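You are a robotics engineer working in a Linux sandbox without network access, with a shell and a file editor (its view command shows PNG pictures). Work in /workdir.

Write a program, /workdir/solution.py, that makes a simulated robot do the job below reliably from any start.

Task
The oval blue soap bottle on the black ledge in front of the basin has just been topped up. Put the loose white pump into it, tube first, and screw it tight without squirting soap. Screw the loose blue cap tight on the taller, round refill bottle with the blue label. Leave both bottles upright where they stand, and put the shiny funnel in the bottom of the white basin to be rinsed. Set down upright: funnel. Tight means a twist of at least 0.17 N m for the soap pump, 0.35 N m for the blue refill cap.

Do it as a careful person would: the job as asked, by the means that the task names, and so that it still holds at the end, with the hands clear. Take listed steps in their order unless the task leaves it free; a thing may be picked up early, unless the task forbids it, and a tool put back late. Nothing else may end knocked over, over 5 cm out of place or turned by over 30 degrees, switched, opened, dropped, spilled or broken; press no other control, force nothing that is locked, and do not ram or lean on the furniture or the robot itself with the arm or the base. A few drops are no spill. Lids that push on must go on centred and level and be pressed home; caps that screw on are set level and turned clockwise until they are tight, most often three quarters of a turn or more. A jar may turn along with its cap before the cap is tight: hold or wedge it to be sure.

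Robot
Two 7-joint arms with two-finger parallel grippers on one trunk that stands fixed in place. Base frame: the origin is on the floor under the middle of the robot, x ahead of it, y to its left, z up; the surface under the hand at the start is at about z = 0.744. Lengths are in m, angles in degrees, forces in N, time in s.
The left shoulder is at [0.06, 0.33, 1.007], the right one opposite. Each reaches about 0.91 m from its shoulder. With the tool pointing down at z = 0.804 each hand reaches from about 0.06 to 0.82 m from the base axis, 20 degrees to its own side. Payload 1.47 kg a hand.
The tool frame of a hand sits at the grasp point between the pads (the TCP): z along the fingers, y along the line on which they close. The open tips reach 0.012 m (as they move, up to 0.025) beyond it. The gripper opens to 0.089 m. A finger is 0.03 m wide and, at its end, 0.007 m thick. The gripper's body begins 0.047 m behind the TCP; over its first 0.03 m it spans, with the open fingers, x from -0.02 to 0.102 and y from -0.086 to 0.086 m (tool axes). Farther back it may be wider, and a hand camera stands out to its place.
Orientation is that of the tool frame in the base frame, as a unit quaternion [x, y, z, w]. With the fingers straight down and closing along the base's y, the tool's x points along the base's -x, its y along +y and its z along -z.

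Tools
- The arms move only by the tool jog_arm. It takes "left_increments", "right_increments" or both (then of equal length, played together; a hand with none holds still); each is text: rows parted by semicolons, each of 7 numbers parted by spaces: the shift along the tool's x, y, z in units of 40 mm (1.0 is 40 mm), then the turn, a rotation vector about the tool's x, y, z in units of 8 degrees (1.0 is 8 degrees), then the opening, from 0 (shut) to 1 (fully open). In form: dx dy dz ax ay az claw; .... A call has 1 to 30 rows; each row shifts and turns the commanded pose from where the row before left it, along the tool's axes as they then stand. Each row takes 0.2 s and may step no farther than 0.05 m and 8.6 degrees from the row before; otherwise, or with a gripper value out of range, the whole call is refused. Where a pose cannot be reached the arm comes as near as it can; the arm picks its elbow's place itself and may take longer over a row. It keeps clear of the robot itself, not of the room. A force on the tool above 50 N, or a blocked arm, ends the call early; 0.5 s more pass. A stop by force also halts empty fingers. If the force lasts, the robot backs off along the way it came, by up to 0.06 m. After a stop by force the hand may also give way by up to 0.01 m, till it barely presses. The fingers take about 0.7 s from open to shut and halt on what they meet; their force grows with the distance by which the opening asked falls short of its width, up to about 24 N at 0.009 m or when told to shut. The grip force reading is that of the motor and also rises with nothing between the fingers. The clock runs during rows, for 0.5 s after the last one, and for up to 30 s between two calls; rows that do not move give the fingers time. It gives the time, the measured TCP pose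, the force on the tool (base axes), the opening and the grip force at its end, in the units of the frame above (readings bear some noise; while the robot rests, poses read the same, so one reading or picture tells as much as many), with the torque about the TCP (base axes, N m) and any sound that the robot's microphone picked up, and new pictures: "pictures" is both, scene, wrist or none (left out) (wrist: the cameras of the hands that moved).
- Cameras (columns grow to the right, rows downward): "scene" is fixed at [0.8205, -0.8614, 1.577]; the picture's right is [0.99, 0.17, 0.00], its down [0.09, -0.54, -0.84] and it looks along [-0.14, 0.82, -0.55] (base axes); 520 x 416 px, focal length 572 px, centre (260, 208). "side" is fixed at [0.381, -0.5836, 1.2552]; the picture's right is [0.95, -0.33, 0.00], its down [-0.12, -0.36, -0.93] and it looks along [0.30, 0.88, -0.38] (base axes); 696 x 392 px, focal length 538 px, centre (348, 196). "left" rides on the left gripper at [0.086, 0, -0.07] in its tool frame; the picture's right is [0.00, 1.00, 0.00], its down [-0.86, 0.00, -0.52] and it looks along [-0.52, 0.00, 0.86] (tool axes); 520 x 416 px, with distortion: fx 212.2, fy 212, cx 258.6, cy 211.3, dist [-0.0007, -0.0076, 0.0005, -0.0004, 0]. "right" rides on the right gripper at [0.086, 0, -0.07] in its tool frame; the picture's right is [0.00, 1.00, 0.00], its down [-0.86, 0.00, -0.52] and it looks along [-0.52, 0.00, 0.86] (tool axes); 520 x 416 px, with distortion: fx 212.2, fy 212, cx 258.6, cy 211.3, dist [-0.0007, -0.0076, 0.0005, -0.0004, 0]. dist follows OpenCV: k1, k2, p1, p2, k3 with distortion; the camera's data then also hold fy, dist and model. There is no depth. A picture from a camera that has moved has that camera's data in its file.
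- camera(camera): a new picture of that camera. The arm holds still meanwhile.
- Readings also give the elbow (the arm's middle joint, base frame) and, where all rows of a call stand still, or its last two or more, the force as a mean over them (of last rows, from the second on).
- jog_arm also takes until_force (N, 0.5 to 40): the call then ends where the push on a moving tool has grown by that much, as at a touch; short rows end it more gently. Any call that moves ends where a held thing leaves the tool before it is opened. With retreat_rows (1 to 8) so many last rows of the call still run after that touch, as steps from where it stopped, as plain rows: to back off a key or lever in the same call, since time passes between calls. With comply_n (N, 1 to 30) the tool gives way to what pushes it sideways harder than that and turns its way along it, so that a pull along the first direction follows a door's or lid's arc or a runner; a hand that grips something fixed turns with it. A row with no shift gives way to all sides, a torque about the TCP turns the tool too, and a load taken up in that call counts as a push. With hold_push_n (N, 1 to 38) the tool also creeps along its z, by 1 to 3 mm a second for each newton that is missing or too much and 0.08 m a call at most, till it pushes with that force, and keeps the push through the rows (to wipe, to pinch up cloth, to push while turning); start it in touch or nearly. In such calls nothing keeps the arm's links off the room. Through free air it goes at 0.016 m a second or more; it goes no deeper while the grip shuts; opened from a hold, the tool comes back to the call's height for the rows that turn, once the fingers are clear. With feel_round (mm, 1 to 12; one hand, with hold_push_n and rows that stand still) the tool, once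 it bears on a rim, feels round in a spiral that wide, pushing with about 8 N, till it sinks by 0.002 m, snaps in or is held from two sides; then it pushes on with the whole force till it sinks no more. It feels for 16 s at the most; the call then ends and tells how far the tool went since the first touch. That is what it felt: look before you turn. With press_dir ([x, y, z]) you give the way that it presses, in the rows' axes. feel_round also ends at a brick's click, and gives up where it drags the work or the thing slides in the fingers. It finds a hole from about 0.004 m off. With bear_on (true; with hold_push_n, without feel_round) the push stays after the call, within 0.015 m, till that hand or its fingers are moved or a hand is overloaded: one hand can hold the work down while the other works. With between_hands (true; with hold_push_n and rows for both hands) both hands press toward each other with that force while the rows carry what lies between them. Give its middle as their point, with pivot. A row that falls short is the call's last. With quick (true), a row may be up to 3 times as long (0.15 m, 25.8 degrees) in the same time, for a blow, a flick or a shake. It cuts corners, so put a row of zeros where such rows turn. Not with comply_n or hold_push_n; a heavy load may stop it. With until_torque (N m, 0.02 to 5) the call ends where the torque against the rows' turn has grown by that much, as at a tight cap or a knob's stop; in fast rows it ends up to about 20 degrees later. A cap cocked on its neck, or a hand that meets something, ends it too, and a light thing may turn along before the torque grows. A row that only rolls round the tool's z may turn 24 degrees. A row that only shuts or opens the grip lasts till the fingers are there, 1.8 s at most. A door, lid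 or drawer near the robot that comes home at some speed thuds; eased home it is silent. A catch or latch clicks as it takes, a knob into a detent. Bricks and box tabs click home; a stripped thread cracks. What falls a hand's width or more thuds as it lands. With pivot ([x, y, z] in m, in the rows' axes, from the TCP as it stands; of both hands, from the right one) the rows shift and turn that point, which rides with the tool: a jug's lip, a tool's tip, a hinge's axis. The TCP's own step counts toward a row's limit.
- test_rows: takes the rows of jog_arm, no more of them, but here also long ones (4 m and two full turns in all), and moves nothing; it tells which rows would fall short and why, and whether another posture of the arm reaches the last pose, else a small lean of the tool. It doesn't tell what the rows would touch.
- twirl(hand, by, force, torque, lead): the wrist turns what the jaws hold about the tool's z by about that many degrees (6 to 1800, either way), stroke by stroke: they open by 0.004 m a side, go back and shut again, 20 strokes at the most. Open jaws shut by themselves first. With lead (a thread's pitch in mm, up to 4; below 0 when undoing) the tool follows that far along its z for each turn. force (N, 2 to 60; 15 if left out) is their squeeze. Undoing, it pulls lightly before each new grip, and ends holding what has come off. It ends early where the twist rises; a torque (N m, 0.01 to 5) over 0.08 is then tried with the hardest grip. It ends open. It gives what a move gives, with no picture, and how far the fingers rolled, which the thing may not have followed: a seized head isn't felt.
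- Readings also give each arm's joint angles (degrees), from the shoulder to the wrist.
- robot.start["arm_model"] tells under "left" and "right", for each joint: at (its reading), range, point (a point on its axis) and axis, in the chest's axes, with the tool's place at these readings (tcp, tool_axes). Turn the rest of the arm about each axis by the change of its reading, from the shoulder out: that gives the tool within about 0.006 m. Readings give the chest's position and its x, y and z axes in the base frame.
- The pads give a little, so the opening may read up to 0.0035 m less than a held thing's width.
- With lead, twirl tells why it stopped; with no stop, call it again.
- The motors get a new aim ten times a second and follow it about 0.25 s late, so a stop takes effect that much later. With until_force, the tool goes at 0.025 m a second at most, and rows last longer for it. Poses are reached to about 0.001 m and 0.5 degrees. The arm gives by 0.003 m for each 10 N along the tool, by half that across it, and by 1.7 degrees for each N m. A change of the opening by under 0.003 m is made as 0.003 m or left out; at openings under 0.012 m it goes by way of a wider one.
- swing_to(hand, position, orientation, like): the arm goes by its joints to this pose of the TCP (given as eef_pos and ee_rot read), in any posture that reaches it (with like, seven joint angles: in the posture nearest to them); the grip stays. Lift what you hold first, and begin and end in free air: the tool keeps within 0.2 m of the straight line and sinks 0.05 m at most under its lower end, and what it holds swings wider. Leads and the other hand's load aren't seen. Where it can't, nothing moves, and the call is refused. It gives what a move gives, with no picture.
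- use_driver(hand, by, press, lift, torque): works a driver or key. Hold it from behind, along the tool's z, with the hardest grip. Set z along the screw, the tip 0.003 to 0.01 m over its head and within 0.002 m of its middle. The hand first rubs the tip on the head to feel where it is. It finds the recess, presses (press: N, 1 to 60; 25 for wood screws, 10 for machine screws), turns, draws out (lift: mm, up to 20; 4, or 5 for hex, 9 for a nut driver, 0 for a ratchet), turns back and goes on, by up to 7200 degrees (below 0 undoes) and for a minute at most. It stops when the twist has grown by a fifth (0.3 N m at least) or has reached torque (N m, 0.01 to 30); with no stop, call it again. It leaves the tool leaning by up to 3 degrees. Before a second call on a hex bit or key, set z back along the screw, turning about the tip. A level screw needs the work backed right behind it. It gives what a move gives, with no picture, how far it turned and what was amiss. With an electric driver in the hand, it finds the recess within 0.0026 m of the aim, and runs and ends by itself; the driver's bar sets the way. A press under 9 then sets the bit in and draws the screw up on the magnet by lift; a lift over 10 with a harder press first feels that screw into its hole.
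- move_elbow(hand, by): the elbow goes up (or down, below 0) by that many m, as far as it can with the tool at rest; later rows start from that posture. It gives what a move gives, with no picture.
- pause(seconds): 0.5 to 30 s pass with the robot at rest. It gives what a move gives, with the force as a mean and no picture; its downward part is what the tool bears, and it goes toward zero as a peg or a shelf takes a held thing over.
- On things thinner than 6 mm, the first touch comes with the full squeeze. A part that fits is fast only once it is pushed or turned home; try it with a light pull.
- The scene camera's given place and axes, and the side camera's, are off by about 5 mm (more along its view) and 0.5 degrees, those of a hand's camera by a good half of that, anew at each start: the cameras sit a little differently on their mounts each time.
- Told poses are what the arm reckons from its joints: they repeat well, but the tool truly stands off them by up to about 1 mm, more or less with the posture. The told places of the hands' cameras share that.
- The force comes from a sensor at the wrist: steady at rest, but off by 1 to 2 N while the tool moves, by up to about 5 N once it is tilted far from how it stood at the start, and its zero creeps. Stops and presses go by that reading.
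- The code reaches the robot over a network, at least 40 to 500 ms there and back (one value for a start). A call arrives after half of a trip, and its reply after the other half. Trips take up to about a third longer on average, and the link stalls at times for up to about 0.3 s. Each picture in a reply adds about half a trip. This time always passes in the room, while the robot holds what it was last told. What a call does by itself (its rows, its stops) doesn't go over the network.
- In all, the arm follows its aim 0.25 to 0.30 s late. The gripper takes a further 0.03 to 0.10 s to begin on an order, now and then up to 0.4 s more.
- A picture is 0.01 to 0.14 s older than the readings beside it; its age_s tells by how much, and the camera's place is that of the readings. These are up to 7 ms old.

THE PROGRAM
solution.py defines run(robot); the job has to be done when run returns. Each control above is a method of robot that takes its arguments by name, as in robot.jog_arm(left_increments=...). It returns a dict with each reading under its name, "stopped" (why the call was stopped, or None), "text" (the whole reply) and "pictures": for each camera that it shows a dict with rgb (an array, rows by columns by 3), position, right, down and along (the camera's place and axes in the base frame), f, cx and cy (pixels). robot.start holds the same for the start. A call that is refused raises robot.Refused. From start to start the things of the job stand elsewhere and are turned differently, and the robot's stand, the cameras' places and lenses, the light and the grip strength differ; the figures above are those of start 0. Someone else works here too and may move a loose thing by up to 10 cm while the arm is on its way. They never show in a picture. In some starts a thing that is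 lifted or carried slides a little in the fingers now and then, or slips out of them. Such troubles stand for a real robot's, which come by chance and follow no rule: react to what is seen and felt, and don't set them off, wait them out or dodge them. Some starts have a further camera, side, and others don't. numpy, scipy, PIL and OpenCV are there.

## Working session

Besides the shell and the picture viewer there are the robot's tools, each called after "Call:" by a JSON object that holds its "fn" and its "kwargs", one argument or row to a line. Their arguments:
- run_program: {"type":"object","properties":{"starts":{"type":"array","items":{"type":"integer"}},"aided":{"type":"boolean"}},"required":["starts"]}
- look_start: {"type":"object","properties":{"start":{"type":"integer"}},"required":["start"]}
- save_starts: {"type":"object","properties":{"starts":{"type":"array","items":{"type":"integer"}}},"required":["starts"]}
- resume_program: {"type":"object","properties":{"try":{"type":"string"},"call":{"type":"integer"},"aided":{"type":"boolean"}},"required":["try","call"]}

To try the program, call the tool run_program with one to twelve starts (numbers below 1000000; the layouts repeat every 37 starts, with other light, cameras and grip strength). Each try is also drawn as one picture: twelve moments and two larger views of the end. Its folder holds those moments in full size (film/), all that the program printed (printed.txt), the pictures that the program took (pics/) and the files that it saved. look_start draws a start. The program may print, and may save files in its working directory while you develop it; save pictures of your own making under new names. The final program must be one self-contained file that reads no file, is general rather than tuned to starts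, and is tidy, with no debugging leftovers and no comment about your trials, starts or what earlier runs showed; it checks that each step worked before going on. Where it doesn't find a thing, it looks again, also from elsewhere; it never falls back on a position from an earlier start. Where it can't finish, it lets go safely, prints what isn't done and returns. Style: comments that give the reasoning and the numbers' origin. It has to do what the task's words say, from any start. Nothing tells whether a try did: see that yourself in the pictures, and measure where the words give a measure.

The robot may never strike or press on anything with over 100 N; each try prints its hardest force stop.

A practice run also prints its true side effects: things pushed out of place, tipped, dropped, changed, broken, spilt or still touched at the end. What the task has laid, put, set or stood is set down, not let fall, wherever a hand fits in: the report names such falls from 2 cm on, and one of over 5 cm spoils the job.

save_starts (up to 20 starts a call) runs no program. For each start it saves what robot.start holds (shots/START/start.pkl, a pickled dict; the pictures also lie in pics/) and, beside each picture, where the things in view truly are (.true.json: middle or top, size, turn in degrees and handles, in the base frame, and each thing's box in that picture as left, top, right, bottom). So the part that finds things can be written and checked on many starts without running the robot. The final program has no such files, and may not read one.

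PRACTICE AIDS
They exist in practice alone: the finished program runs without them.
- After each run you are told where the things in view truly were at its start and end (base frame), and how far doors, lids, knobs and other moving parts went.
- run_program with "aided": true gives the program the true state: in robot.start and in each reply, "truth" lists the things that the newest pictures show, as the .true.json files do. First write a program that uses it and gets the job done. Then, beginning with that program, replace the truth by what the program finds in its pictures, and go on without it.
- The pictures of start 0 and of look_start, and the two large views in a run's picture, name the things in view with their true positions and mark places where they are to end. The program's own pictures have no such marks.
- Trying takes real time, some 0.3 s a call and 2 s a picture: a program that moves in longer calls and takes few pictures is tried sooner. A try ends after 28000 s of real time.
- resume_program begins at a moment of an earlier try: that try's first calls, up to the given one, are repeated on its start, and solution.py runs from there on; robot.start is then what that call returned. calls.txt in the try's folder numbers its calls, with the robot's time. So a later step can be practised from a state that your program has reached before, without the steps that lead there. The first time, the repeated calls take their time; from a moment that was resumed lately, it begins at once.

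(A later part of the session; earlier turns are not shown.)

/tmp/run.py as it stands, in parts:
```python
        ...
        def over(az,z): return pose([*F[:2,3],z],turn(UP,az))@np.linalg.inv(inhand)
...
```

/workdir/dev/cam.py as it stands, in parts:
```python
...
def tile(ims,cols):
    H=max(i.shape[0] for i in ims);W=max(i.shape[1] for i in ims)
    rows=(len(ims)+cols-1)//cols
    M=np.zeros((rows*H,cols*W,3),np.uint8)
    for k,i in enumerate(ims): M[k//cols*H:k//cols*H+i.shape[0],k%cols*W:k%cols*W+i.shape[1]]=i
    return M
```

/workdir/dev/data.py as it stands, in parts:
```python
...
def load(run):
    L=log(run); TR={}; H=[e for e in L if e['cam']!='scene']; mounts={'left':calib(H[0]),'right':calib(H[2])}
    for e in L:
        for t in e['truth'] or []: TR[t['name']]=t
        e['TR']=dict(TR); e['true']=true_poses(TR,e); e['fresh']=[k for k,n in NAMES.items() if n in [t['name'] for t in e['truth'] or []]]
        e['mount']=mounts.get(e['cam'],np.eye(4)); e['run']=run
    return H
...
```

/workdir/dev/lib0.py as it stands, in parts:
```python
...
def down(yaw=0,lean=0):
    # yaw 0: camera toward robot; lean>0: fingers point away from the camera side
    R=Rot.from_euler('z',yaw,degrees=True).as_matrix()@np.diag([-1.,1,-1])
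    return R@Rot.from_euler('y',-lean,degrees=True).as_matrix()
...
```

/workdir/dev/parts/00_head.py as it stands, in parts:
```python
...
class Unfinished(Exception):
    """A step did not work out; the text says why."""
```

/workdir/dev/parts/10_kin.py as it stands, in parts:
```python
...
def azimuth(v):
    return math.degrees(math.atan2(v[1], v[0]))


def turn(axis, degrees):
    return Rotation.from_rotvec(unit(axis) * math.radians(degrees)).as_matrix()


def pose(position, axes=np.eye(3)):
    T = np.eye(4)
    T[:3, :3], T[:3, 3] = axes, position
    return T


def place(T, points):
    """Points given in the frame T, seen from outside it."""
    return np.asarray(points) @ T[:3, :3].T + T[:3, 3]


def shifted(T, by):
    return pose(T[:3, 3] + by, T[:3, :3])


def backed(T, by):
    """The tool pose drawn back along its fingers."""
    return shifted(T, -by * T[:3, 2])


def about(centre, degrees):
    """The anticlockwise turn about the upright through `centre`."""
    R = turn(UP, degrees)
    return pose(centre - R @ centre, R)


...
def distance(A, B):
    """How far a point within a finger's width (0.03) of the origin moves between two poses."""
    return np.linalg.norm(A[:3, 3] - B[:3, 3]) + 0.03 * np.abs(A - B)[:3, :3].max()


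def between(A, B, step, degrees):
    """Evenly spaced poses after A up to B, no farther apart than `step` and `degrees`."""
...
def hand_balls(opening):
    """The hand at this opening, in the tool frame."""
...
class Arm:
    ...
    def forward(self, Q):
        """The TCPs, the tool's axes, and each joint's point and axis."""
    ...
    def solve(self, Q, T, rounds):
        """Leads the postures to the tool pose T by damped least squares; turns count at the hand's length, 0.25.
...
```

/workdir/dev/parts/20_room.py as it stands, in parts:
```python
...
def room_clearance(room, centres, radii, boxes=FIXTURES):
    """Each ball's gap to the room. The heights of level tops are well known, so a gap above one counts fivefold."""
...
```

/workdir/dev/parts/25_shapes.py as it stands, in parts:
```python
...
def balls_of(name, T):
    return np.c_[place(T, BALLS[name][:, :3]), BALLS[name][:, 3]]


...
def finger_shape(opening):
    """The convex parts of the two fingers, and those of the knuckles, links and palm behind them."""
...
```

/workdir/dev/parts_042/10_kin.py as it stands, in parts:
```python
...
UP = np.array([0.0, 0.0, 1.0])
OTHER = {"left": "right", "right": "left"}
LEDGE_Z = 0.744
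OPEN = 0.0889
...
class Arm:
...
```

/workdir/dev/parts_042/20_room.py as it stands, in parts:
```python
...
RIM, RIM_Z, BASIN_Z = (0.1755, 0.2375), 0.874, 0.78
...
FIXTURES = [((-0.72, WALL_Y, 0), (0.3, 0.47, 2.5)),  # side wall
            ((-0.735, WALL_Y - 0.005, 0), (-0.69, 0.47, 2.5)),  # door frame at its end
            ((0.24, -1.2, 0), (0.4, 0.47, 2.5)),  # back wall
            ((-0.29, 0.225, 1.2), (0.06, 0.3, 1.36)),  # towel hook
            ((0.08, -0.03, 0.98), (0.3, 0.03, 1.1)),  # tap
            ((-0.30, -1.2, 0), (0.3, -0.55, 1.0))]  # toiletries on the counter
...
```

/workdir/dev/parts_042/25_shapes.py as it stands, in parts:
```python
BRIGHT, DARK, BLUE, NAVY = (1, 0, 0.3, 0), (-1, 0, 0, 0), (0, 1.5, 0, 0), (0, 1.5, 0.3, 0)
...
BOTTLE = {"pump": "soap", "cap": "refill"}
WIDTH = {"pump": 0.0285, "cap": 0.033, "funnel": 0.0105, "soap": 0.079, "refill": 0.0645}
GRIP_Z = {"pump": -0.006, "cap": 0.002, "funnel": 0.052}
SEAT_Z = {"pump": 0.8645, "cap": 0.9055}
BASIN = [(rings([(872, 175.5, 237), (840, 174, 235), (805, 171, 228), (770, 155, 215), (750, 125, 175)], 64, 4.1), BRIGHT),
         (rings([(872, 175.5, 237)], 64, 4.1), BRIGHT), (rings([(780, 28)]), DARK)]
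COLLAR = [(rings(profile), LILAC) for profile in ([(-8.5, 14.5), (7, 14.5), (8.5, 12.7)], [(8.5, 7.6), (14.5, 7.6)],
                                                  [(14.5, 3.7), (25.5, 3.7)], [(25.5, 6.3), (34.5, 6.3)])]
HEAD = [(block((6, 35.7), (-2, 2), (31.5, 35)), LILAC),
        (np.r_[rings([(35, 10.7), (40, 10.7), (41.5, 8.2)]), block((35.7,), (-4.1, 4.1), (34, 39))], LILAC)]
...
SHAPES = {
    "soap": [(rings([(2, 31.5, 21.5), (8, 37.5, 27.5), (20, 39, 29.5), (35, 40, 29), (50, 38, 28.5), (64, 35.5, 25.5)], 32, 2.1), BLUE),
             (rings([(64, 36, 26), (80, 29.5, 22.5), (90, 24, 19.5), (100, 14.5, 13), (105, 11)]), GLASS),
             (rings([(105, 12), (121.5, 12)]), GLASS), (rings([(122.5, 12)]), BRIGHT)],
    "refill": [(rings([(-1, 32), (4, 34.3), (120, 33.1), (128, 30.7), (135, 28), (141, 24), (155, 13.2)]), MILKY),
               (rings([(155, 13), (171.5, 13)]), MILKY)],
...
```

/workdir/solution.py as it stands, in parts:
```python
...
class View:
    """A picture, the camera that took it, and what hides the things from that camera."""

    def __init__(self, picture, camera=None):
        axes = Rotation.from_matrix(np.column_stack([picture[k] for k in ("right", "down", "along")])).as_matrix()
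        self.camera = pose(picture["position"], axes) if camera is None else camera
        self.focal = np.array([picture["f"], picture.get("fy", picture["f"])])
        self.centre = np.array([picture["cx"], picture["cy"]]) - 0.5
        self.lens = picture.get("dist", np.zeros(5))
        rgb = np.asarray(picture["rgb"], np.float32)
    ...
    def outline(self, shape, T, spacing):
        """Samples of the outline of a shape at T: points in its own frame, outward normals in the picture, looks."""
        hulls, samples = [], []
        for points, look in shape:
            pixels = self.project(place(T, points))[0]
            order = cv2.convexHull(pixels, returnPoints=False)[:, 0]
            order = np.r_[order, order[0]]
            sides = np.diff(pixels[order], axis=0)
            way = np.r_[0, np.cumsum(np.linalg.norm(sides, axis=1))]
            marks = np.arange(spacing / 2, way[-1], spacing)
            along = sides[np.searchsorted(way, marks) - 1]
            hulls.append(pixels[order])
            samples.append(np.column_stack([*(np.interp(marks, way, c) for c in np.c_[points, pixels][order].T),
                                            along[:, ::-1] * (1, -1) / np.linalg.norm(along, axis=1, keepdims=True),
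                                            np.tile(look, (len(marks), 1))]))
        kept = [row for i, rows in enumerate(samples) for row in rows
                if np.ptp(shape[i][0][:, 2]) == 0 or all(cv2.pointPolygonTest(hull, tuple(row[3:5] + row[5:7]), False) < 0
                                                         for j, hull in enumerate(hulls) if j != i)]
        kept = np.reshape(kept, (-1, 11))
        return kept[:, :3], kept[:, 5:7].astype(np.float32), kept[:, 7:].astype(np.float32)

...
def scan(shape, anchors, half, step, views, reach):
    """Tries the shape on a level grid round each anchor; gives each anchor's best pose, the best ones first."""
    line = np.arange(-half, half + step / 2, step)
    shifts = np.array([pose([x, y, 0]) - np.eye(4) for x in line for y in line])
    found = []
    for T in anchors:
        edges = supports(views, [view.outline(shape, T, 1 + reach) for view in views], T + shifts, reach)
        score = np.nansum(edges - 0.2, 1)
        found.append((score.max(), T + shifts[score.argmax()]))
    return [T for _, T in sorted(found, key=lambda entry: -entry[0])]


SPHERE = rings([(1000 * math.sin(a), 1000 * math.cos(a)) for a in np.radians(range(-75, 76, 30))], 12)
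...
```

```bash
cd /workdir && cat > dev/parts/30_rig.py <<'EOF'


# ---------------------------------------------------------------------------------------------------------------------
# Moving. A way of doing something is an option (penalty, tool poses). Its margin is the least gap along it, and its
# penalty the margin that would be given up to avoid it.

LEAST_GAP = 0.003  # covers the errors of sight and of the arm, about a millimetre each
AMPLE_GAP = 0.02  # more than this is no better
# Postures are sought with the elbow not behind the robot and the wrist not wound up.
POSTURE_RANGE = np.radians([(-110, -60, -110, 0, -150, -80, -175), (110, 100, 110, 160, 150, 130, 175)])
TRAVEL_COST = np.array([1, 1, 1, 1, 0.7, 0.7, 0.2])  # the outer joints sweep through less room
# At rest a hand hangs high in front of its own shoulder, out of the other one's way.
REST = {"left": np.radians([-42, -38, 30, 100, 15, 108, 0]), "right": np.radians([5, -30, 0, 110, 0, 100, 0])}


class Rig:
    """The robot, with what it has found out about its surroundings."""

    def __init__(self, robot):
        self.robot = robot
        self.reading = robot.start
        self.arms = {hand: Arm(robot.start, hand) for hand in OTHER}
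        self.claw = {hand: 1.0 for hand in OTHER}  # the opening last asked for
        self.held = {hand: None for hand in OTHER}  # (name, the thing's pose in the tool frame)
        self.mount = {}  # each hand camera's pose in the tool frame
        self.room = None  # the pose of the room's frame
        self.things = {}  # each known thing's pose, as last seen or let go
        self.way_back = []  # the poses by which the thing last picked up can be put back
        self.turned = {top: 0 for top in BOTTLE}  # degrees since the top was set on its thread
        self.random = np.random.default_rng(0)

    def tool(self, hand):
        return pose(self.reading[hand + "_eef_pos"], Rotation.from_quat(self.reading[hand + "_ee_rot"]).as_matrix())

    def joints(self, hand):
        return np.radians(self.reading[hand + "_joint angles"])

    def opening(self, hand):
        return self.reading[hand + "_gripper_width"]

    def twist(self, hand, centre):
        """The torque on the hand about the upright through `centre`."""
        lever = self.tool(hand)[:3, 3] - centre
        return self.reading[hand + "_wrist_torque"][2] + np.cross(lever, self.reading[hand + "_contact_force"])[2]

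    def picture(self, camera):
        return self.robot.camera(camera=camera)["pictures"][camera]

    def call(self, control, **arguments):
        """Runs a control and tells why it stopped, if it did. Shut fingers that have closed up have lost their load."""
        self.reading = getattr(self.robot, control)(**arguments)
        for hand, held in self.held.items():
            if held and self.claw[hand] == 0 and self.opening(hand) < 0.5 * WIDTH[held[0]]:
                name = held[0]
                self.things[name], self.held[hand] = self.holding(hand), None
                if not self.on_bottle(name):
                    del self.things[name]
                raise Unfinished("the %s slipped out of the fingers" % name)
        return self.reading["stopped"]

    def holding(self, hand):
        """The pose of the thing in this hand."""
        return self.tool(hand) @ self.held[hand][1]

    def where(self):
        """The poses of the known things, those in the hands included."""
        return {**self.things, **{held[0]: self.holding(hand) for hand, held in self.held.items() if held}}

    def axis(self, bottle, z):
        """The point at this height on a bottle's axis."""
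        return np.r_[self.things[bottle][:2, 3], z]

    def on_bottle(self, top):
        """Whether the pump or the cap is on its bottle: over the neck (radius 0.012), or with the tube inside it."""
        if top not in self.things or BOTTLE.get(top) not in self.things:
            return False
        off = self.where()[top][:3, 3] - self.axis(BOTTLE[top], SEAT_Z[top])
        return np.linalg.norm(off[:2]) < 0.012 and abs(off[2]) < (0.1 if top == "pump" else 0.02)

    def carried(self, hand, opening=None):
        """The balls that ride on the tool: the hand and what it holds."""
        balls = hand_balls(self.opening(hand) if opening is None else opening)
        return np.r_[balls, balls_of(*self.held[hand])] if self.held[hand] else balls

    def gaps(self, hand, centres, radii, ignore):
        """Each ball's gap to the room, the other arm and all things but those to be ignored."""
        other = OTHER[hand]
        arm, sizes = self.arms[other].balls(self.joints(other)[None], self.carried(other))
        ignore = list(ignore) + [held[0] for held in self.held.values() if held]
        things = [balls_of(name, T) for name, T in self.things.items() if name not in ignore]
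        near = np.vstack([np.c_[arm[0], sizes]] + things)
        gaps = (cdist(centres.reshape(-1, 3), near[:, :3]) - near[:, 3]).min(1).reshape(len(centres), -1) - radii
        boxes = FIXTURES if self.things else FIXTURES + UNSEEN
        return np.minimum(gaps, room_clearance(self.room, centres, radii, boxes))

    def arm_gaps(self, hand, Q, carried, ignore=()):
        """The gaps of a whole arm. The last is the hand's to its own arm, less the berth that the robot keeps there."""
        centres, radii = self.arms[hand].balls(Q, carried)
        own = np.linalg.norm(centres[:, 14:, None] - centres[:, None, :9], axis=3) - radii[14:, None] - radii[:9]
        return np.c_[self.gaps(hand, centres, radii, ignore), own.min((1, 2)) - 0.054]

    def clearance(self, hand, Q, carried, ignore=()):
        return self.arm_gaps(hand, Q, carried, ignore).min(1)

    def rate(self, hand, Q, poses, carried, ignore=()):
        """Follows the poses from each posture as jog_arm would; gives the last postures and the margins."""
        arm, Q, margin = self.arms[hand], Q.copy(), np.full(len(Q), AMPLE_GAP)
        for T in [poses[0]] + [T for A, B in zip(poses, poses[1:]) for T in between(A, B, 0.025, 15)]:
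            live = margin > -0.01
            if not live.any():
                break
            Q[live], ease = arm.solve(Q[live], T, 4)
            # The arm's own limits are scaled to count as gaps: a joint 13 degrees from its stop, an elbow 47 degrees
            # from straight and an ease of 0.07 are each as good as an ample gap.
            spare = np.degrees(np.minimum(Q[live] - arm.low, arm.high - Q[live]).min(1))
            limits = [(spare - 3) / 500, (np.degrees(Q[live, 3]) - 27) / 1000, (ease - 0.03) / 2]
            margin[live] = np.min([margin[live], self.clearance(hand, Q[live], carried, ignore), *limits], 0)
        return Q, margin

    def postures(self, hand, T):
        """Postures that reach T, sought from the present one and from 60 at random."""
        seeds = np.r_[self.joints(hand)[None], self.random.uniform(*POSTURE_RANGE, (60, 7))]
        Q, ease = self.arms[hand].solve(seeds, T, 30)
        return Q[(ease > 0) & np.all((POSTURE_RANGE[0] <= Q) & (Q <= POSTURE_RANGE[1]), 1)]

    def choose(self, hand, options, carried, ignore=()):
        """The best option and the posture to begin it in: (margin, index, posture). The margin is -1 if none will do."""
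        # The hand's gaps need no posture and bound the margin, so most options can be passed over cheaply.
        sweeps = [np.array([place(T, carried[:, :3]) for T in poses]) for _, poses in options]
        bounds = [min(AMPLE_GAP, self.gaps(hand, centres, carried[:, 3], ignore).min()) for centres in sweeps]
        best_score, best = -np.inf, (-1, None, None)
        for index in sorted(range(len(options)), key=lambda i: options[i][0] - bounds[i]):
            penalty, poses = options[index]
            if bounds[index] < LEAST_GAP or bounds[index] - penalty < best_score + 0.004:
                continue
            Q = self.postures(hand, poses[0])
            if len(Q):
                margin = self.rate(hand, Q, poses, carried, ignore)[1]
                travel = np.linalg.norm((Q - self.joints(hand)) * TRAVEL_COST, axis=1)
                score = margin - penalty - 0.002 * travel - (margin < LEAST_GAP)
                i = np.argmax(score)
                if score[i] > best_score:
                    best_score, best = score[i], (margin[i], index, Q[i])
        return best

    def route(self, hand, goal, margin):
        """Postures that lead to the goal by straight joint moves, from two random trees; none if they don't meet."""
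        arm, carried, start = self.arms[hand], self.carried(hand), self.joints(hand)
        ends = np.array([start, goal])
        given = np.minimum(self.arm_gaps(hand, ends, carried), AMPLE_GAP) - LEAST_GAP
        lowest = arm.forward(ends)[0][:, 2].min() - 0.02  # swing_to refuses to sink much under its lower end

        def free(a, b):
            # Near the ends the gaps can't be better than there; they have to grow by 0.05 for each radian away.
            Q = np.linspace(a, b, 2 + int(np.abs(b - a).sum() / 0.05))
            need = (given.min(1) + 0.05 * np.linalg.norm(Q[:, None] - ends, axis=2)).min(1, keepdims=True)
            need = np.clip(need, np.minimum(given.min(0), 0), margin)
            return arm.forward(Q)[0][:, 2].min() > lowest and all(
                (self.arm_gaps(hand, Q[k::4], carried) > need[k::4]).all() for k in range(min(4, len(Q))))

        def straightened(way):
            if len(way) == 1:
                return []
            reach = next(j for j in range(len(way) - 1, 0, -1) if j == 1 or free(way[0], way[j]))
            return [way[reach]] + straightened(way[reach:])

        if free(start, goal):
            return [goal]
        trees = [[[start]], [[goal]]]
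        for attempt in range(1000):
            mine, theirs = trees[attempt % 2], trees[1 - attempt % 2]
            # The aims stray ever farther from the direct way. If that doesn't do, the way is narrow, like a doorway:
            # then the arm aims to stand upright, where it needs least room, and takes the freest of 12 short steps.
            narrow, stray = attempt > 300, 0.15 + min(1, attempt / 300)
            aim = start + self.random.uniform() * (goal - start) + self.random.normal(0, stray, 7)
            if narrow and self.random.uniform() < 0.7:
                aim[[1, 3]] = self.random.normal((0, 0.2), 0.3)
            branch = min(mine, key=lambda way: np.linalg.norm(way[-1] - aim))
            step = (aim - branch[-1]) * min(1, 0.7 / np.linalg.norm(aim - branch[-1]))
            steps = step / 2 + self.random.normal(0, 0.15, (12, 7)) if narrow else step[None]
            Q = np.clip(branch[-1] + steps, arm.low + 0.1, arm.high - 0.1)
            new = Q[np.argmax(self.clearance(hand, Q, carried))]
            if free(branch[-1], new):
                mine.append(branch + [new])
                link = min(theirs, key=lambda way: np.linalg.norm(way[-1] - new))
                if free(new, link[-1]):
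                    return straightened((mine[-1] + link[::-1])[::-1 if attempt % 2 else 1])
        return []

    def swing(self, hand, goal):
        """Takes the arm to a posture by the widest route, in hops short enough (0.8 rad) for swing_to to keep to it."""
        for margin in (AMPLE_GAP, 0.015, 0.01, 0.007):
            way = self.route(hand, goal, margin)
            hops = [q for a, b in zip([self.joints(hand)] + way, way)
                    for q in np.linspace(a, b, 2 + int(np.abs(b - a)[:6].max() / 0.8))[1:]]
            if hops and all(self.hop(hand, q) for q in hops):
                return True
        return False

    def hop(self, hand, q):
        """One swing_to; if that is refused, a jog or two half hops. Tells whether the arm is near the posture then."""
        tcp, R = self.arms[hand].forward(q[None])[:2]
        try:
            stopped = self.call("swing_to", hand=hand, position=list(tcp[0]), like=list(np.degrees(q)),
                                orientation=list(Rotation.from_matrix(R[0]).as_quat()))
        except self.robot.Refused:
            poses, now = [self.tool(hand), pose(tcp[0], R[0])], self.joints(hand)
            if self.rate(hand, now[None], poses, self.carried(hand))[1][0] < 0.005:
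                return np.abs(q - now).max() > 0.6 and self.hop(hand, (now + q) / 2) and self.hop(hand, q)
            stopped = self.jog(hand, poses[1:])
        if stopped:
            raise Unfinished("the %s arm was halted (%s)" % (hand, stopped))
        return self.near(hand, q)

    def near(self, hand, q):
        """Whether the arm is in this posture, but for the leeway that it takes in placing its elbow."""
        return np.abs(self.joints(hand) - q).max() < 0.25

    def jog(self, hand, poses, opening=None, step=0.03, rest=0, **options):
        """Leads the tool straight through the poses, `step` a row, and rests some rows; tells why it stopped, if so."""
        if opening is not None:
            self.claw[hand] = opening / OPEN
        path = [self.tool(hand)]
        for T in poses:
            path += between(path[-1], T, step, 8)
        path = path[1:] + [path[-1]] * rest
        while path:
            # jog_arm takes 30 rows of up to 0.05 and 8.6 degrees, in units of 0.04 and 8 degrees.
            A, rows = self.tool(hand), []
            while path and len(rows) < 29:
                for B in between(A, path.pop(0), 0.045, 8.5):
                    D = np.linalg.inv(A) @ B
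                    spin = Rotation.from_matrix(D[:3, :3]).as_rotvec(degrees=True)
                    rows.append(" ".join("%.5f" % v for v in [*D[:3, 3] / 0.04, *spin / 8, self.claw[hand]]))
                    A = B
            stopped = self.call("jog_arm", **{hand + "_increments": "; ".join(rows)}, **options)
            if stopped:
                return stopped
        return None

    def move(self, hand, poses, opening=None, **options):
        """A jog that is not meant to meet anything."""
        stopped = self.jog(hand, poses, opening, **options)
        if stopped:
            raise Unfinished("the %s arm was halted (%s)" % (hand, stopped))

    def feel_way(self, hand, T):
        """Moves slowly and stops at 3 N, just over the error of a moving hand's reading; tells whether it touched."""
        return bool(self.jog(hand, [T], step=0.004, until_force=3))

    def grip(self, hand, opening):
        """Opens or shuts the fingers; gives the opening that they reach."""
        self.move(hand, [], opening, rest=1)
        return self.opening(hand)

    def go(self, hand, options, opening=None, ignore=()):
        """Brings the hand to the first pose of the best option, in a posture fit for the rest; gives its poses."""
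        carried = self.carried(hand, opening)
        if opening is not None and opening < self.opening(hand) - 0.002:  # narrow fingers travel more easily
            self.grip(hand, opening)
        for attempt in range(5):
            margin, index, q = self.choose(hand, options, carried, ignore)
            if margin < LEAST_GAP:
                continue
            (penalty, poses), now = options[index], self.carried(hand)
            options[index] = (penalty + 0.005, poses)  # should it fail, the others get their turn
            start, goal = self.tool(hand), poses[0]
            need = min(0.015, self.clearance(hand, np.array([self.joints(hand), q]), now).min() - LEAST_GAP)
            top = max(start[2, 3], goal[2, 3], 0.98)  # over the bottles
            # A jog keeps the posture, so it has to do nearly as well as the best one: direct, backed off, or over.
            for vias in ([], [backed(start, 0.04), backed(goal, 0.04)],
                         [shifted(T, (top - T[2, 3]) * UP) for T in (start, goal)]):
                Q, on_the_way = self.rate(hand, self.joints(hand)[None], [start] + vias + [goal], now)
                if on_the_way[0] > need and self.rate(hand, Q, poses, carried, ignore)[1][0] > 0.7 * margin:
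                    self.move(hand, vias + [goal])
                    break
            else:
                if not self.swing(hand, q):
                    continue
            self.move(hand, [goal], opening)
            # The arm picks its elbow's place itself, so the posture that it has really taken is rated once more.
            reached = self.rate(hand, self.joints(hand)[None], poses, carried, ignore)[1][0]
            if reached > min(0.5 * margin, 0.01 - 0.002 * attempt):
                return poses
        raise Unfinished("the %s arm finds no free way" % hand)

    def way_up(self, hand, height):
        """Poses that lift the hand, edging away from whatever comes within 0.012 of it or of its load."""
        balls, poses = self.carried(hand), [self.tool(hand)]
        nudges = np.array([(x, y, a) for x in (0, -1, 1) for y in (0, -1, 1) for a in (0, -1, 1)])
        while poses[-1][2, 3] < poses[0][2, 3] + height:
            rise = 0.003 if len(poses) < 4 else 0.01  # slowly at first, to get out from under an overhang
            steps = [shifted(about(poses[-1][:3, 3], 1.5 * a) @ poses[-1], [0.003 * x, 0.003 * y, rise])
                     for x, y, a in nudges]
            gaps = self.gaps(hand, np.array([place(T, balls[:, :3]) for T in steps]), balls[:, 3], ())
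            cost = np.sum(np.maximum(0, 0.012 - gaps) ** 3, 1) + 3e-8 * np.abs(nudges).sum(1)  # straight up, if free
            poses.append(steps[np.argmin(cost)])
        return poses
EOF
cat > dev/parts/35_view.py <<'EOF'


# ---------------------------------------------------------------------------------------------------------------------
# Fitting shapes to pictures. A shape's outline is sampled, and at each sample the picture is compared `reach` pixels
# inside and outside it. A wide reach draws the fit in from afar; a narrow one makes it exact.

FAR, OUT_OF_SIGHT = 9, 99  # depths: of the background, and of what a camera cannot see
FAINT = 0.2  # the support that grain and texture give by chance; only what lies above it speaks for a pose


class View:
    """A picture, the camera that took it, and what hides the things from that camera."""

    def __init__(self, picture, camera=None):
        axes = Rotation.from_matrix(np.column_stack([picture[k] for k in ("right", "down", "along")])).as_matrix()
        self.camera = pose(picture["position"], axes) if camera is None else camera
        self.focal = np.array([picture["f"], picture.get("fy", picture["f"])])
        self.centre = np.array([picture["cx"], picture["cy"]]) - 0.5  # OpenCV counts from the first pixel's middle
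        self.lens = picture.get("dist", np.zeros(5))
        # Dividing by the whitest twentieth takes out brightness and colour cast; the root evens out the grain.
        rgb = np.asarray(picture["rgb"], np.float32)
        root = np.sqrt((rgb + 3) / (np.percentile(rgb, 95, axis=(0, 1)).astype(np.float32) + 3))
        looks = np.dstack([root.mean(2), root[..., 2] - root[..., 0]])  # lightness and blueness
        self.looks = {reach: cv2.GaussianBlur(looks, (0, 0), 0.6 * reach) for reach in (1, 2, 3, 4, 8)}
        self.cover = np.full(rgb.shape[:2], FAR, np.float32)  # the depth of the nearest known thing at each pixel
        self.cover[:3] = self.cover[-3:] = self.cover[:, :3] = self.cover[:, -3:] = 0

    def project(self, P):
        """Pixels and depths of points, by OpenCV's lens model; that is kept from folding back outside the picture."""
        C = (P - self.camera[:3, 3]) @ self.camera[:3, :3]
        depth = np.maximum(C[..., 2], 0.01)
        x, y = np.clip(C[..., 0] / depth, -2.5, 2.5), np.clip(C[..., 1] / depth, -2.5, 2.5)
        k1, k2, p1, p2, k3 = self.lens
        r = np.minimum(x * x + y * y, 3)
        bulge = 1 + r * (k1 + r * (k2 + r * k3))
        u = x * bulge + 2 * p1 * x * y + p2 * (r + 2 * x * x)
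        v = y * bulge + 2 * p2 * x * y + p1 * (r + 2 * y * y)
        pixels = np.stack([u, v], -1) * self.focal + self.centre
        return pixels.astype(np.float32), np.where(C[..., 2] > 0.01, depth, OUT_OF_SIGHT)

    def without(self, parts):
        """This view with convex parts, and a border of two pixels round them, hiding what lies behind them."""
        view = copy.copy(self)
        for part in parts:
            pixels, depths = self.project(part)
            depth = float(np.median(depths))
            if depth < FAR:
                layer, hull = np.full_like(view.cover, FAR), cv2.convexHull(np.rint(pixels).astype(np.int32))
                cv2.fillConvexPoly(layer, hull, depth)
                cv2.polylines(layer, [hull], True, depth, 4)
                view.cover = np.minimum(view.cover, layer)
        return view

    def outline(self, shape, T, spacing):
        """Samples of the outline of a shape at T: points in its own frame, outward normals in the picture, looks."""
        hulls, samples = [], []
        for points, look in shape:
            pixels = self.project(place(T, points))[0]
            order = cv2.convexHull(pixels, returnPoints=False)[:, 0]
            order = np.r_[order, order[0]]
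            sides = np.diff(pixels[order], axis=0)
            way = np.r_[0, np.cumsum(np.linalg.norm(sides, axis=1))]
            marks = np.arange(spacing / 2, way[-1], spacing)
            along = sides[np.searchsorted(way, marks) - 1]
            normals = along[:, ::-1] * (1, -1) / np.linalg.norm(along, axis=1, keepdims=True)
            places = [np.interp(marks, way, column) for column in np.c_[points, pixels][order].T]
            hulls.append(pixels[order])
            samples.append(np.column_stack([*places, normals, np.tile(look, (len(marks), 1))]))

        def on_outside(i, row):  # where one part lies in front of another there is no edge, but for flat rims
            return np.ptp(shape[i][0][:, 2]) == 0 or all(
                cv2.pointPolygonTest(hull, tuple(row[3:5] + row[5:7]), False) < 0
                for j, hull in enumerate(hulls) if j != i)

        kept = np.reshape([row for i, rows in enumerate(samples) for row in rows if on_outside(i, row)], (-1, 11))
        return kept[:, :3], kept[:, 5:7].astype(np.float32), kept[:, 7:].astype(np.float32)

    def support(self, outline, poses, reach):
        """For each pose and sample, how well the edge shows there (-1 to 1); not a number where it is out of sight."""
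        points, normals, look = outline
        if not len(points):
            return np.zeros((len(poses), 0))
        pixels, depth = self.project(points @ poses[:, :3, :3].transpose(0, 2, 1) + poses[:, None, :3, 3])
        inner, outer = (cv2.remap(self.looks[reach], pixels + side * reach * normals, None, cv2.INTER_LINEAR)
                        for side in (-1, 1))
        light, blue = np.moveaxis(inner - outer, 2, 0)
        tint = blue * np.minimum(inner, outer)[..., 0] ** 3  # counts only where both sides are white
        edge = look[:, 0] * light + look[:, 1] * blue + look[:, 2] * np.abs(light) + np.maximum(0, look[:, 3] * tint)
        edge /= np.abs(edge) + 0.1  # a step of a tenth counts half, so that a glint can't outweigh a whole outline
        return np.where(cv2.remap(self.cover, pixels, None, cv2.INTER_NEAREST) > depth, edge, np.nan)


def supports(views, outlines, poses, reach):
    return np.hstack([view.support(outline, poses, reach) for view, outline in zip(views, outlines)])


def edges_at(shape, T, views, reach):
    """The support of those samples of the shape's outline that are in sight."""
    edges = supports(views, [view.outline(shape, T, 1 + reach) for view in views], T[None], reach)
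    return edges[np.isfinite(edges)]


def shows(edges, least):
    """Whether enough of an outline is in sight to judge by (25 samples), with at least this mean support."""
    return len(edges) >= 25 and edges.mean() > least


def moved(T, steps, frame):
    """T shifted and turned (in radians) by each row of steps, along and about the axes of `frame`."""
    D = np.tile(np.eye(4), (len(steps), 1, 1))
    D[:, :3, :3], D[:, :3, 3] = Rotation.from_rotvec(steps[:, 3:]).as_matrix(), steps[:, :3]
    return frame @ D @ np.linalg.inv(frame) @ T


def fit(shape, guess, spread, views, frame=None, reaches=(4, 2, 1)):
    """The pose near `guess` whose outline the views show best, and that outline's support.

    `spread` is how far off the guess may be, in mm along and degrees about the axes of `frame`. Each round draws 160
    poses, and centres and narrows the next draw on the best 20 (the cross-entropy method).
    """
    frame = pose(guess[:3, 3]) if frame is None else frame
    spread = np.array(spread, float) * np.repeat([0.001, math.pi / 180], 3)
    random = np.random.default_rng(0)
    T, best, scatter = guess, np.zeros(6), np.eye(6)
    for reach in reaches:
        outlines = [view.outline(shape, T, 1 + reach) for view in views]
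        for _ in range(7 if reach == 1 else 3):
            draws = best + random.normal(size=(160, 6)) @ np.linalg.cholesky(scatter).T * (spread > 0)
            edges = supports(views, outlines, moved(guess, draws * spread, frame), reach)
            cost = 0.25 * np.sum(draws ** 2, 1) - np.nansum(edges - FAINT, 1)  # what isn't seen stays as guessed
            elite = draws[np.argsort(cost)[:20]]
            scatter = 0.25 * scatter + 0.75 * (elite - best).T @ (elite - best) / len(elite) + 1e-6 * np.eye(6)
            best = elite.mean(0)
        T = moved(guess, best[None] * spread, frame)[0]
    return T, edges_at(shape, T, views, reaches[-1])


def scan(shape, anchors, half, step, views, reach):
    """Tries the shape on a level grid round each anchor; gives each anchor's best pose, the best ones first."""
    line = np.arange(-half, half + step / 2, step)
    shifts = np.array([pose([x, y, 0]) - np.eye(4) for x in line for y in line])
    found = []
    for T in anchors:
        edges = supports(views, [view.outline(shape, T, 1 + reach) for view in views], T + shifts, reach)
        score = np.nansum(edges - FAINT, 1)
        found.append((score.max(), T + shifts[score.argmax()]))
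    return [T for _, T in sorted(found, key=lambda entry: -entry[0])]
EOF
cat > dev/parts/40_sight.py <<'EOF'


# ---------------------------------------------------------------------------------------------------------------------
# Seeing the things

# Squares of 0.06 that cover wherever a loose thing can be: the ledge, the near part of the counter and the basin.
CELLS = ([(x, y, LEDGE_Z) for x in (-0.275, -0.215, -0.155) for y in np.arange(-0.47, 0.26, 0.06)]
         + [(x, y, LEDGE_Z) for x in (-0.455, -0.395, -0.335, -0.095, -0.035) for y in (-0.41, -0.35, -0.29)]
         + [(x, y, BASIN_Z) for x in (-0.09, -0.03, 0.03, 0.09) for y in np.arange(-0.15, 0.16, 0.06)])
# How the things that aren't round may rest. The pump lies on its collar, rolled until its nozzle touches down.
STANCES = {"soap": [pose([0, 0, 0], turn(UP, yaw)) for yaw in range(0, 180, 15)],
           "pump": [pose([0, 0, 0.0145], turn(UP, yaw) @ turn([0, 1, 0], 90) @ turn(UP, spin))
                    for yaw in range(0, 360, 10) for spin in (76, -76)]}
CORES = {"pump": [(0.0145 * (SPHERE + UP), BRIGHT)]}  # however it lies, its collar is a white blob
# The mean support to ask for lies between what a true outline and what the bare room gives; it is lower for the
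# bottles, which are partly clear. A search tries many more places than a second look, and so asks for more.
CLEARLY = {"soap": 0.32, "refill": 0.44, "pump": 0.5, "cap": 0.5, "funnel": 0.47}
STILL_THERE = {"soap": 0.22, "refill": 0.22, "pump": 0.45, "cap": 0.42, "funnel": 0.3}
# A held thing can slide and swivel along the pads, but not toward them: mm and degrees on the tool's axes.
SLIDES = {"pump": (3, 0.5, 4, 4, 3, 0.5), "cap": (3.5, 0.5, 4, 0.5, 3, 0.5), "funnel": (3.5, 0.5, 4, 0.5, 1, 0.5)}


def look(rig, hand):
    """The view of a hand's camera, less the grippers and the other arm."""
    other = OTHER[hand]
    grippers = [place(rig.tool(side), part) for side in OTHER
                for parts in finger_shape(rig.opening(side)) for part in parts]
    balls = hand_balls(rig.opening(other))
    centres, radii = rig.arms[other].balls(rig.joints(other)[None], balls[balls[:, 2] < -0.06])  # behind the fingers
    arm = [centre + radius * SPHERE for centre, radius in zip(centres[0], radii)]
    return View(rig.picture(hand), rig.tool(hand) @ rig.mount[hand]).without(grippers + arm)


def apart(rig, name, views):
    """The views less all known things but this one."""
    parts = [place(T, points) for other, T in rig.where().items() if other != name for points, _ in SHAPES[other]]
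    return [view.without(parts) for view in views]


def calibrate(rig, hand):
    """Finds the camera's true place on the hand from the dark fingers before the white basin; tells if they showed.

    As told, it is off by some 3 mm and 0.3 degrees, which is more than the play of a top on its neck.
    """
    T, (fingers, joints) = rig.tool(hand), finger_shape(rig.opening(hand))
    view = View(rig.picture(hand)).without([place(T, part) for part in joints])
    view.cover = np.where(view.cover < FAR, 0, view.cover)  # dark against dark has no edge, whichever is in front
    shape = [(part, DARK) for part in fingers]
    seen, edges = fit(shape, T, (2.5, 2.5, 4, 0.3, 0.3, 0.3), [view], view.camera, (8, 4, 2, 1, 1))
    found = shows(edges, 0.5)
    rig.mount[hand] = np.linalg.inv(seen if found else T) @ view.camera
    return found


def find_basin(rig, views):
    """Places the room by the basin's outline, roughly at first and finely the next time; tells whether it showed."""
    if rig.room is None:
        grid = [pose([x, y, 0]) for x in np.arange(0.55, 1.2, 0.1) for y in np.arange(-0.2, 0.6, 0.1)]  # within reach
        guess = scan(BASIN, grid, 0.05, 0.01, views, 4)[0]
        room, edges = fit(BASIN, guess, (8, 8, 0, 0, 0, 1), views, reaches=(8, 4))
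    else:
        room, edges = fit(BASIN, rig.room, (10, 10, 0, 0, 0, 1), views, reaches=(8, 4, 2, 1))
    found = shows(edges, 0.3)
    if found:
        rig.room = room
    return found


def free_spot(rig, name, T):
    """Whether a thing could be there at all: not deep in the room's fixtures or in another thing."""
    balls = balls_of(name, T)
    centres, radii = balls[:, :3], balls[:, 3]
    others = [balls_of(other, P) for other, P in rig.where().items() if other != name]
    return (room_clearance(rig.room, centres, np.minimum(radii, centres[:, 2] - LEDGE_Z)).min() > -0.015
            and all((cdist(centres, near[:, :3]) - radii[:, None] - near[:, 3]).min() > -0.01 for near in others))


def find(rig, name, views):
    """Searches the ledge, the counter and the basin for a thing; the eight likeliest squares get a full fit."""
    views, shape, found = apart(rig, name, views), SHAPES[name], []
    for spot in scan(CORES.get(name, shape), [rig.room @ pose(cell) for cell in CELLS], 0.03, 0.004, views, 3)[:8]:
        T = scan(shape, [spot @ stance for stance in STANCES.get(name, [np.eye(4)])], 0.008, 0.002, views, 2)[0]
        T, edges = fit(shape, T, (4, 4, 0, 0, 0, 12 * (name in STANCES)), views)
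        # White things show less in the basin. At the drain no allowance is made, since its ring looks like a funnel's.
        from_drain = np.linalg.norm((T - rig.room)[:2, 3])
        pale = name in ("pump", "funnel") and spot[2, 3] > LEDGE_Z and from_drain > 0.04
        if shows(edges, CLEARLY[name] * (0.75 if pale else 1)) and free_spot(rig, name, T):
            found.append((np.sum(edges - FAINT), T))
    if found:
        rig.things[name] = max(found, key=lambda entry: entry[0])[1]


def refine(rig, name, views):
    """Measures anew a thing that is within 0.01 of where it was. False if that place is in sight and it is gone."""
    views, shape = apart(rig, name, views), SHAPES[name]
    T = scan(shape, [rig.things[name]], 0.01, 0.002, views, 3)[0]
    T, edges = fit(shape, T, (3, 3, 0, 0, 0, 3 * (name == "pump")), views)
    if shows(edges, STILL_THERE[name]):
        rig.things[name] = T
        return True
    return not shows(edges, -1)


def confirm(rig, name, views):
    """Checks that a thing is still as it was, since someone may have moved it; if not, it has to be searched for."""
    if not refine(rig, name, views):
        del rig.things[name]
        raise Unfinished("the %s is not where it was" % name)
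    if name == "cap" and shows(edges_at(CAP_MOUTH, rig.things[name], views, 2), FAINT):
        raise Unfinished("the cap lies upside down")


def check_held(rig, hand, views):
    """Measures how the held thing sits in the fingers now. A long slide is followed in up to three fits."""
    name, T = rig.held[hand][0], rig.tool(hand)
    views = apart(rig, name, views)
    reaches = (4, 2, 1) if name == "funnel" else (8, 4, 2, 1)  # the widest would span the spout
    for _ in range(3):
        guess = rig.holding(hand)
        pads = pose(place(guess, GRIP_Z[name] * UP), T[:3, :3])
        seen, edges = fit(SHAPES[name], guess, SLIDES[name], views, pads, reaches)
        if shows(edges, 0.25):
            rig.held[hand] = (name, np.linalg.inv(T) @ seen)
        if distance(guess, rig.holding(hand)) < 0.005:
            return


def check_top(rig, top, views):
    """Measures the top on its bottle, and in the first view the way that the pump's nozzle points."""
    known = rig.things[top]
    level = pose(rig.axis(BOTTLE[top], min(known[2, 3], SEAT_Z[top] + 0.004)), turn(UP, azimuth(known[:3, 0])))
    T, edges = fit(COLLAR if top == "pump" else SHAPES[top], level, (2, 2, 4, 4, 4, 0), views, reaches=(8, 4, 2, 1))
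    if not shows(edges, 0.3):
        del rig.things[top]
        raise Unfinished("the %s is not on its bottle" % top)
    if T[2, 3] < SEAT_Z[top] + 0.003:  # down on the thread it can only be level
        T = pose(T[:3, 3], level[:3, :3])

    def score(degrees):  # only strong edges count, and in doubt the nozzle points as it was left
        edges = edges_at(COLLAR + HEAD, T @ about(np.zeros(3), degrees), views[:1], 1)
        return np.sum(edges - 0.5) + 3 * (abs(degrees) <= 10)

    rig.things[top] = T @ about(np.zeros(3), max(range(-180, 180, 5), key=score)) if top == "pump" else T
EOF
```

```text
(no output)
```

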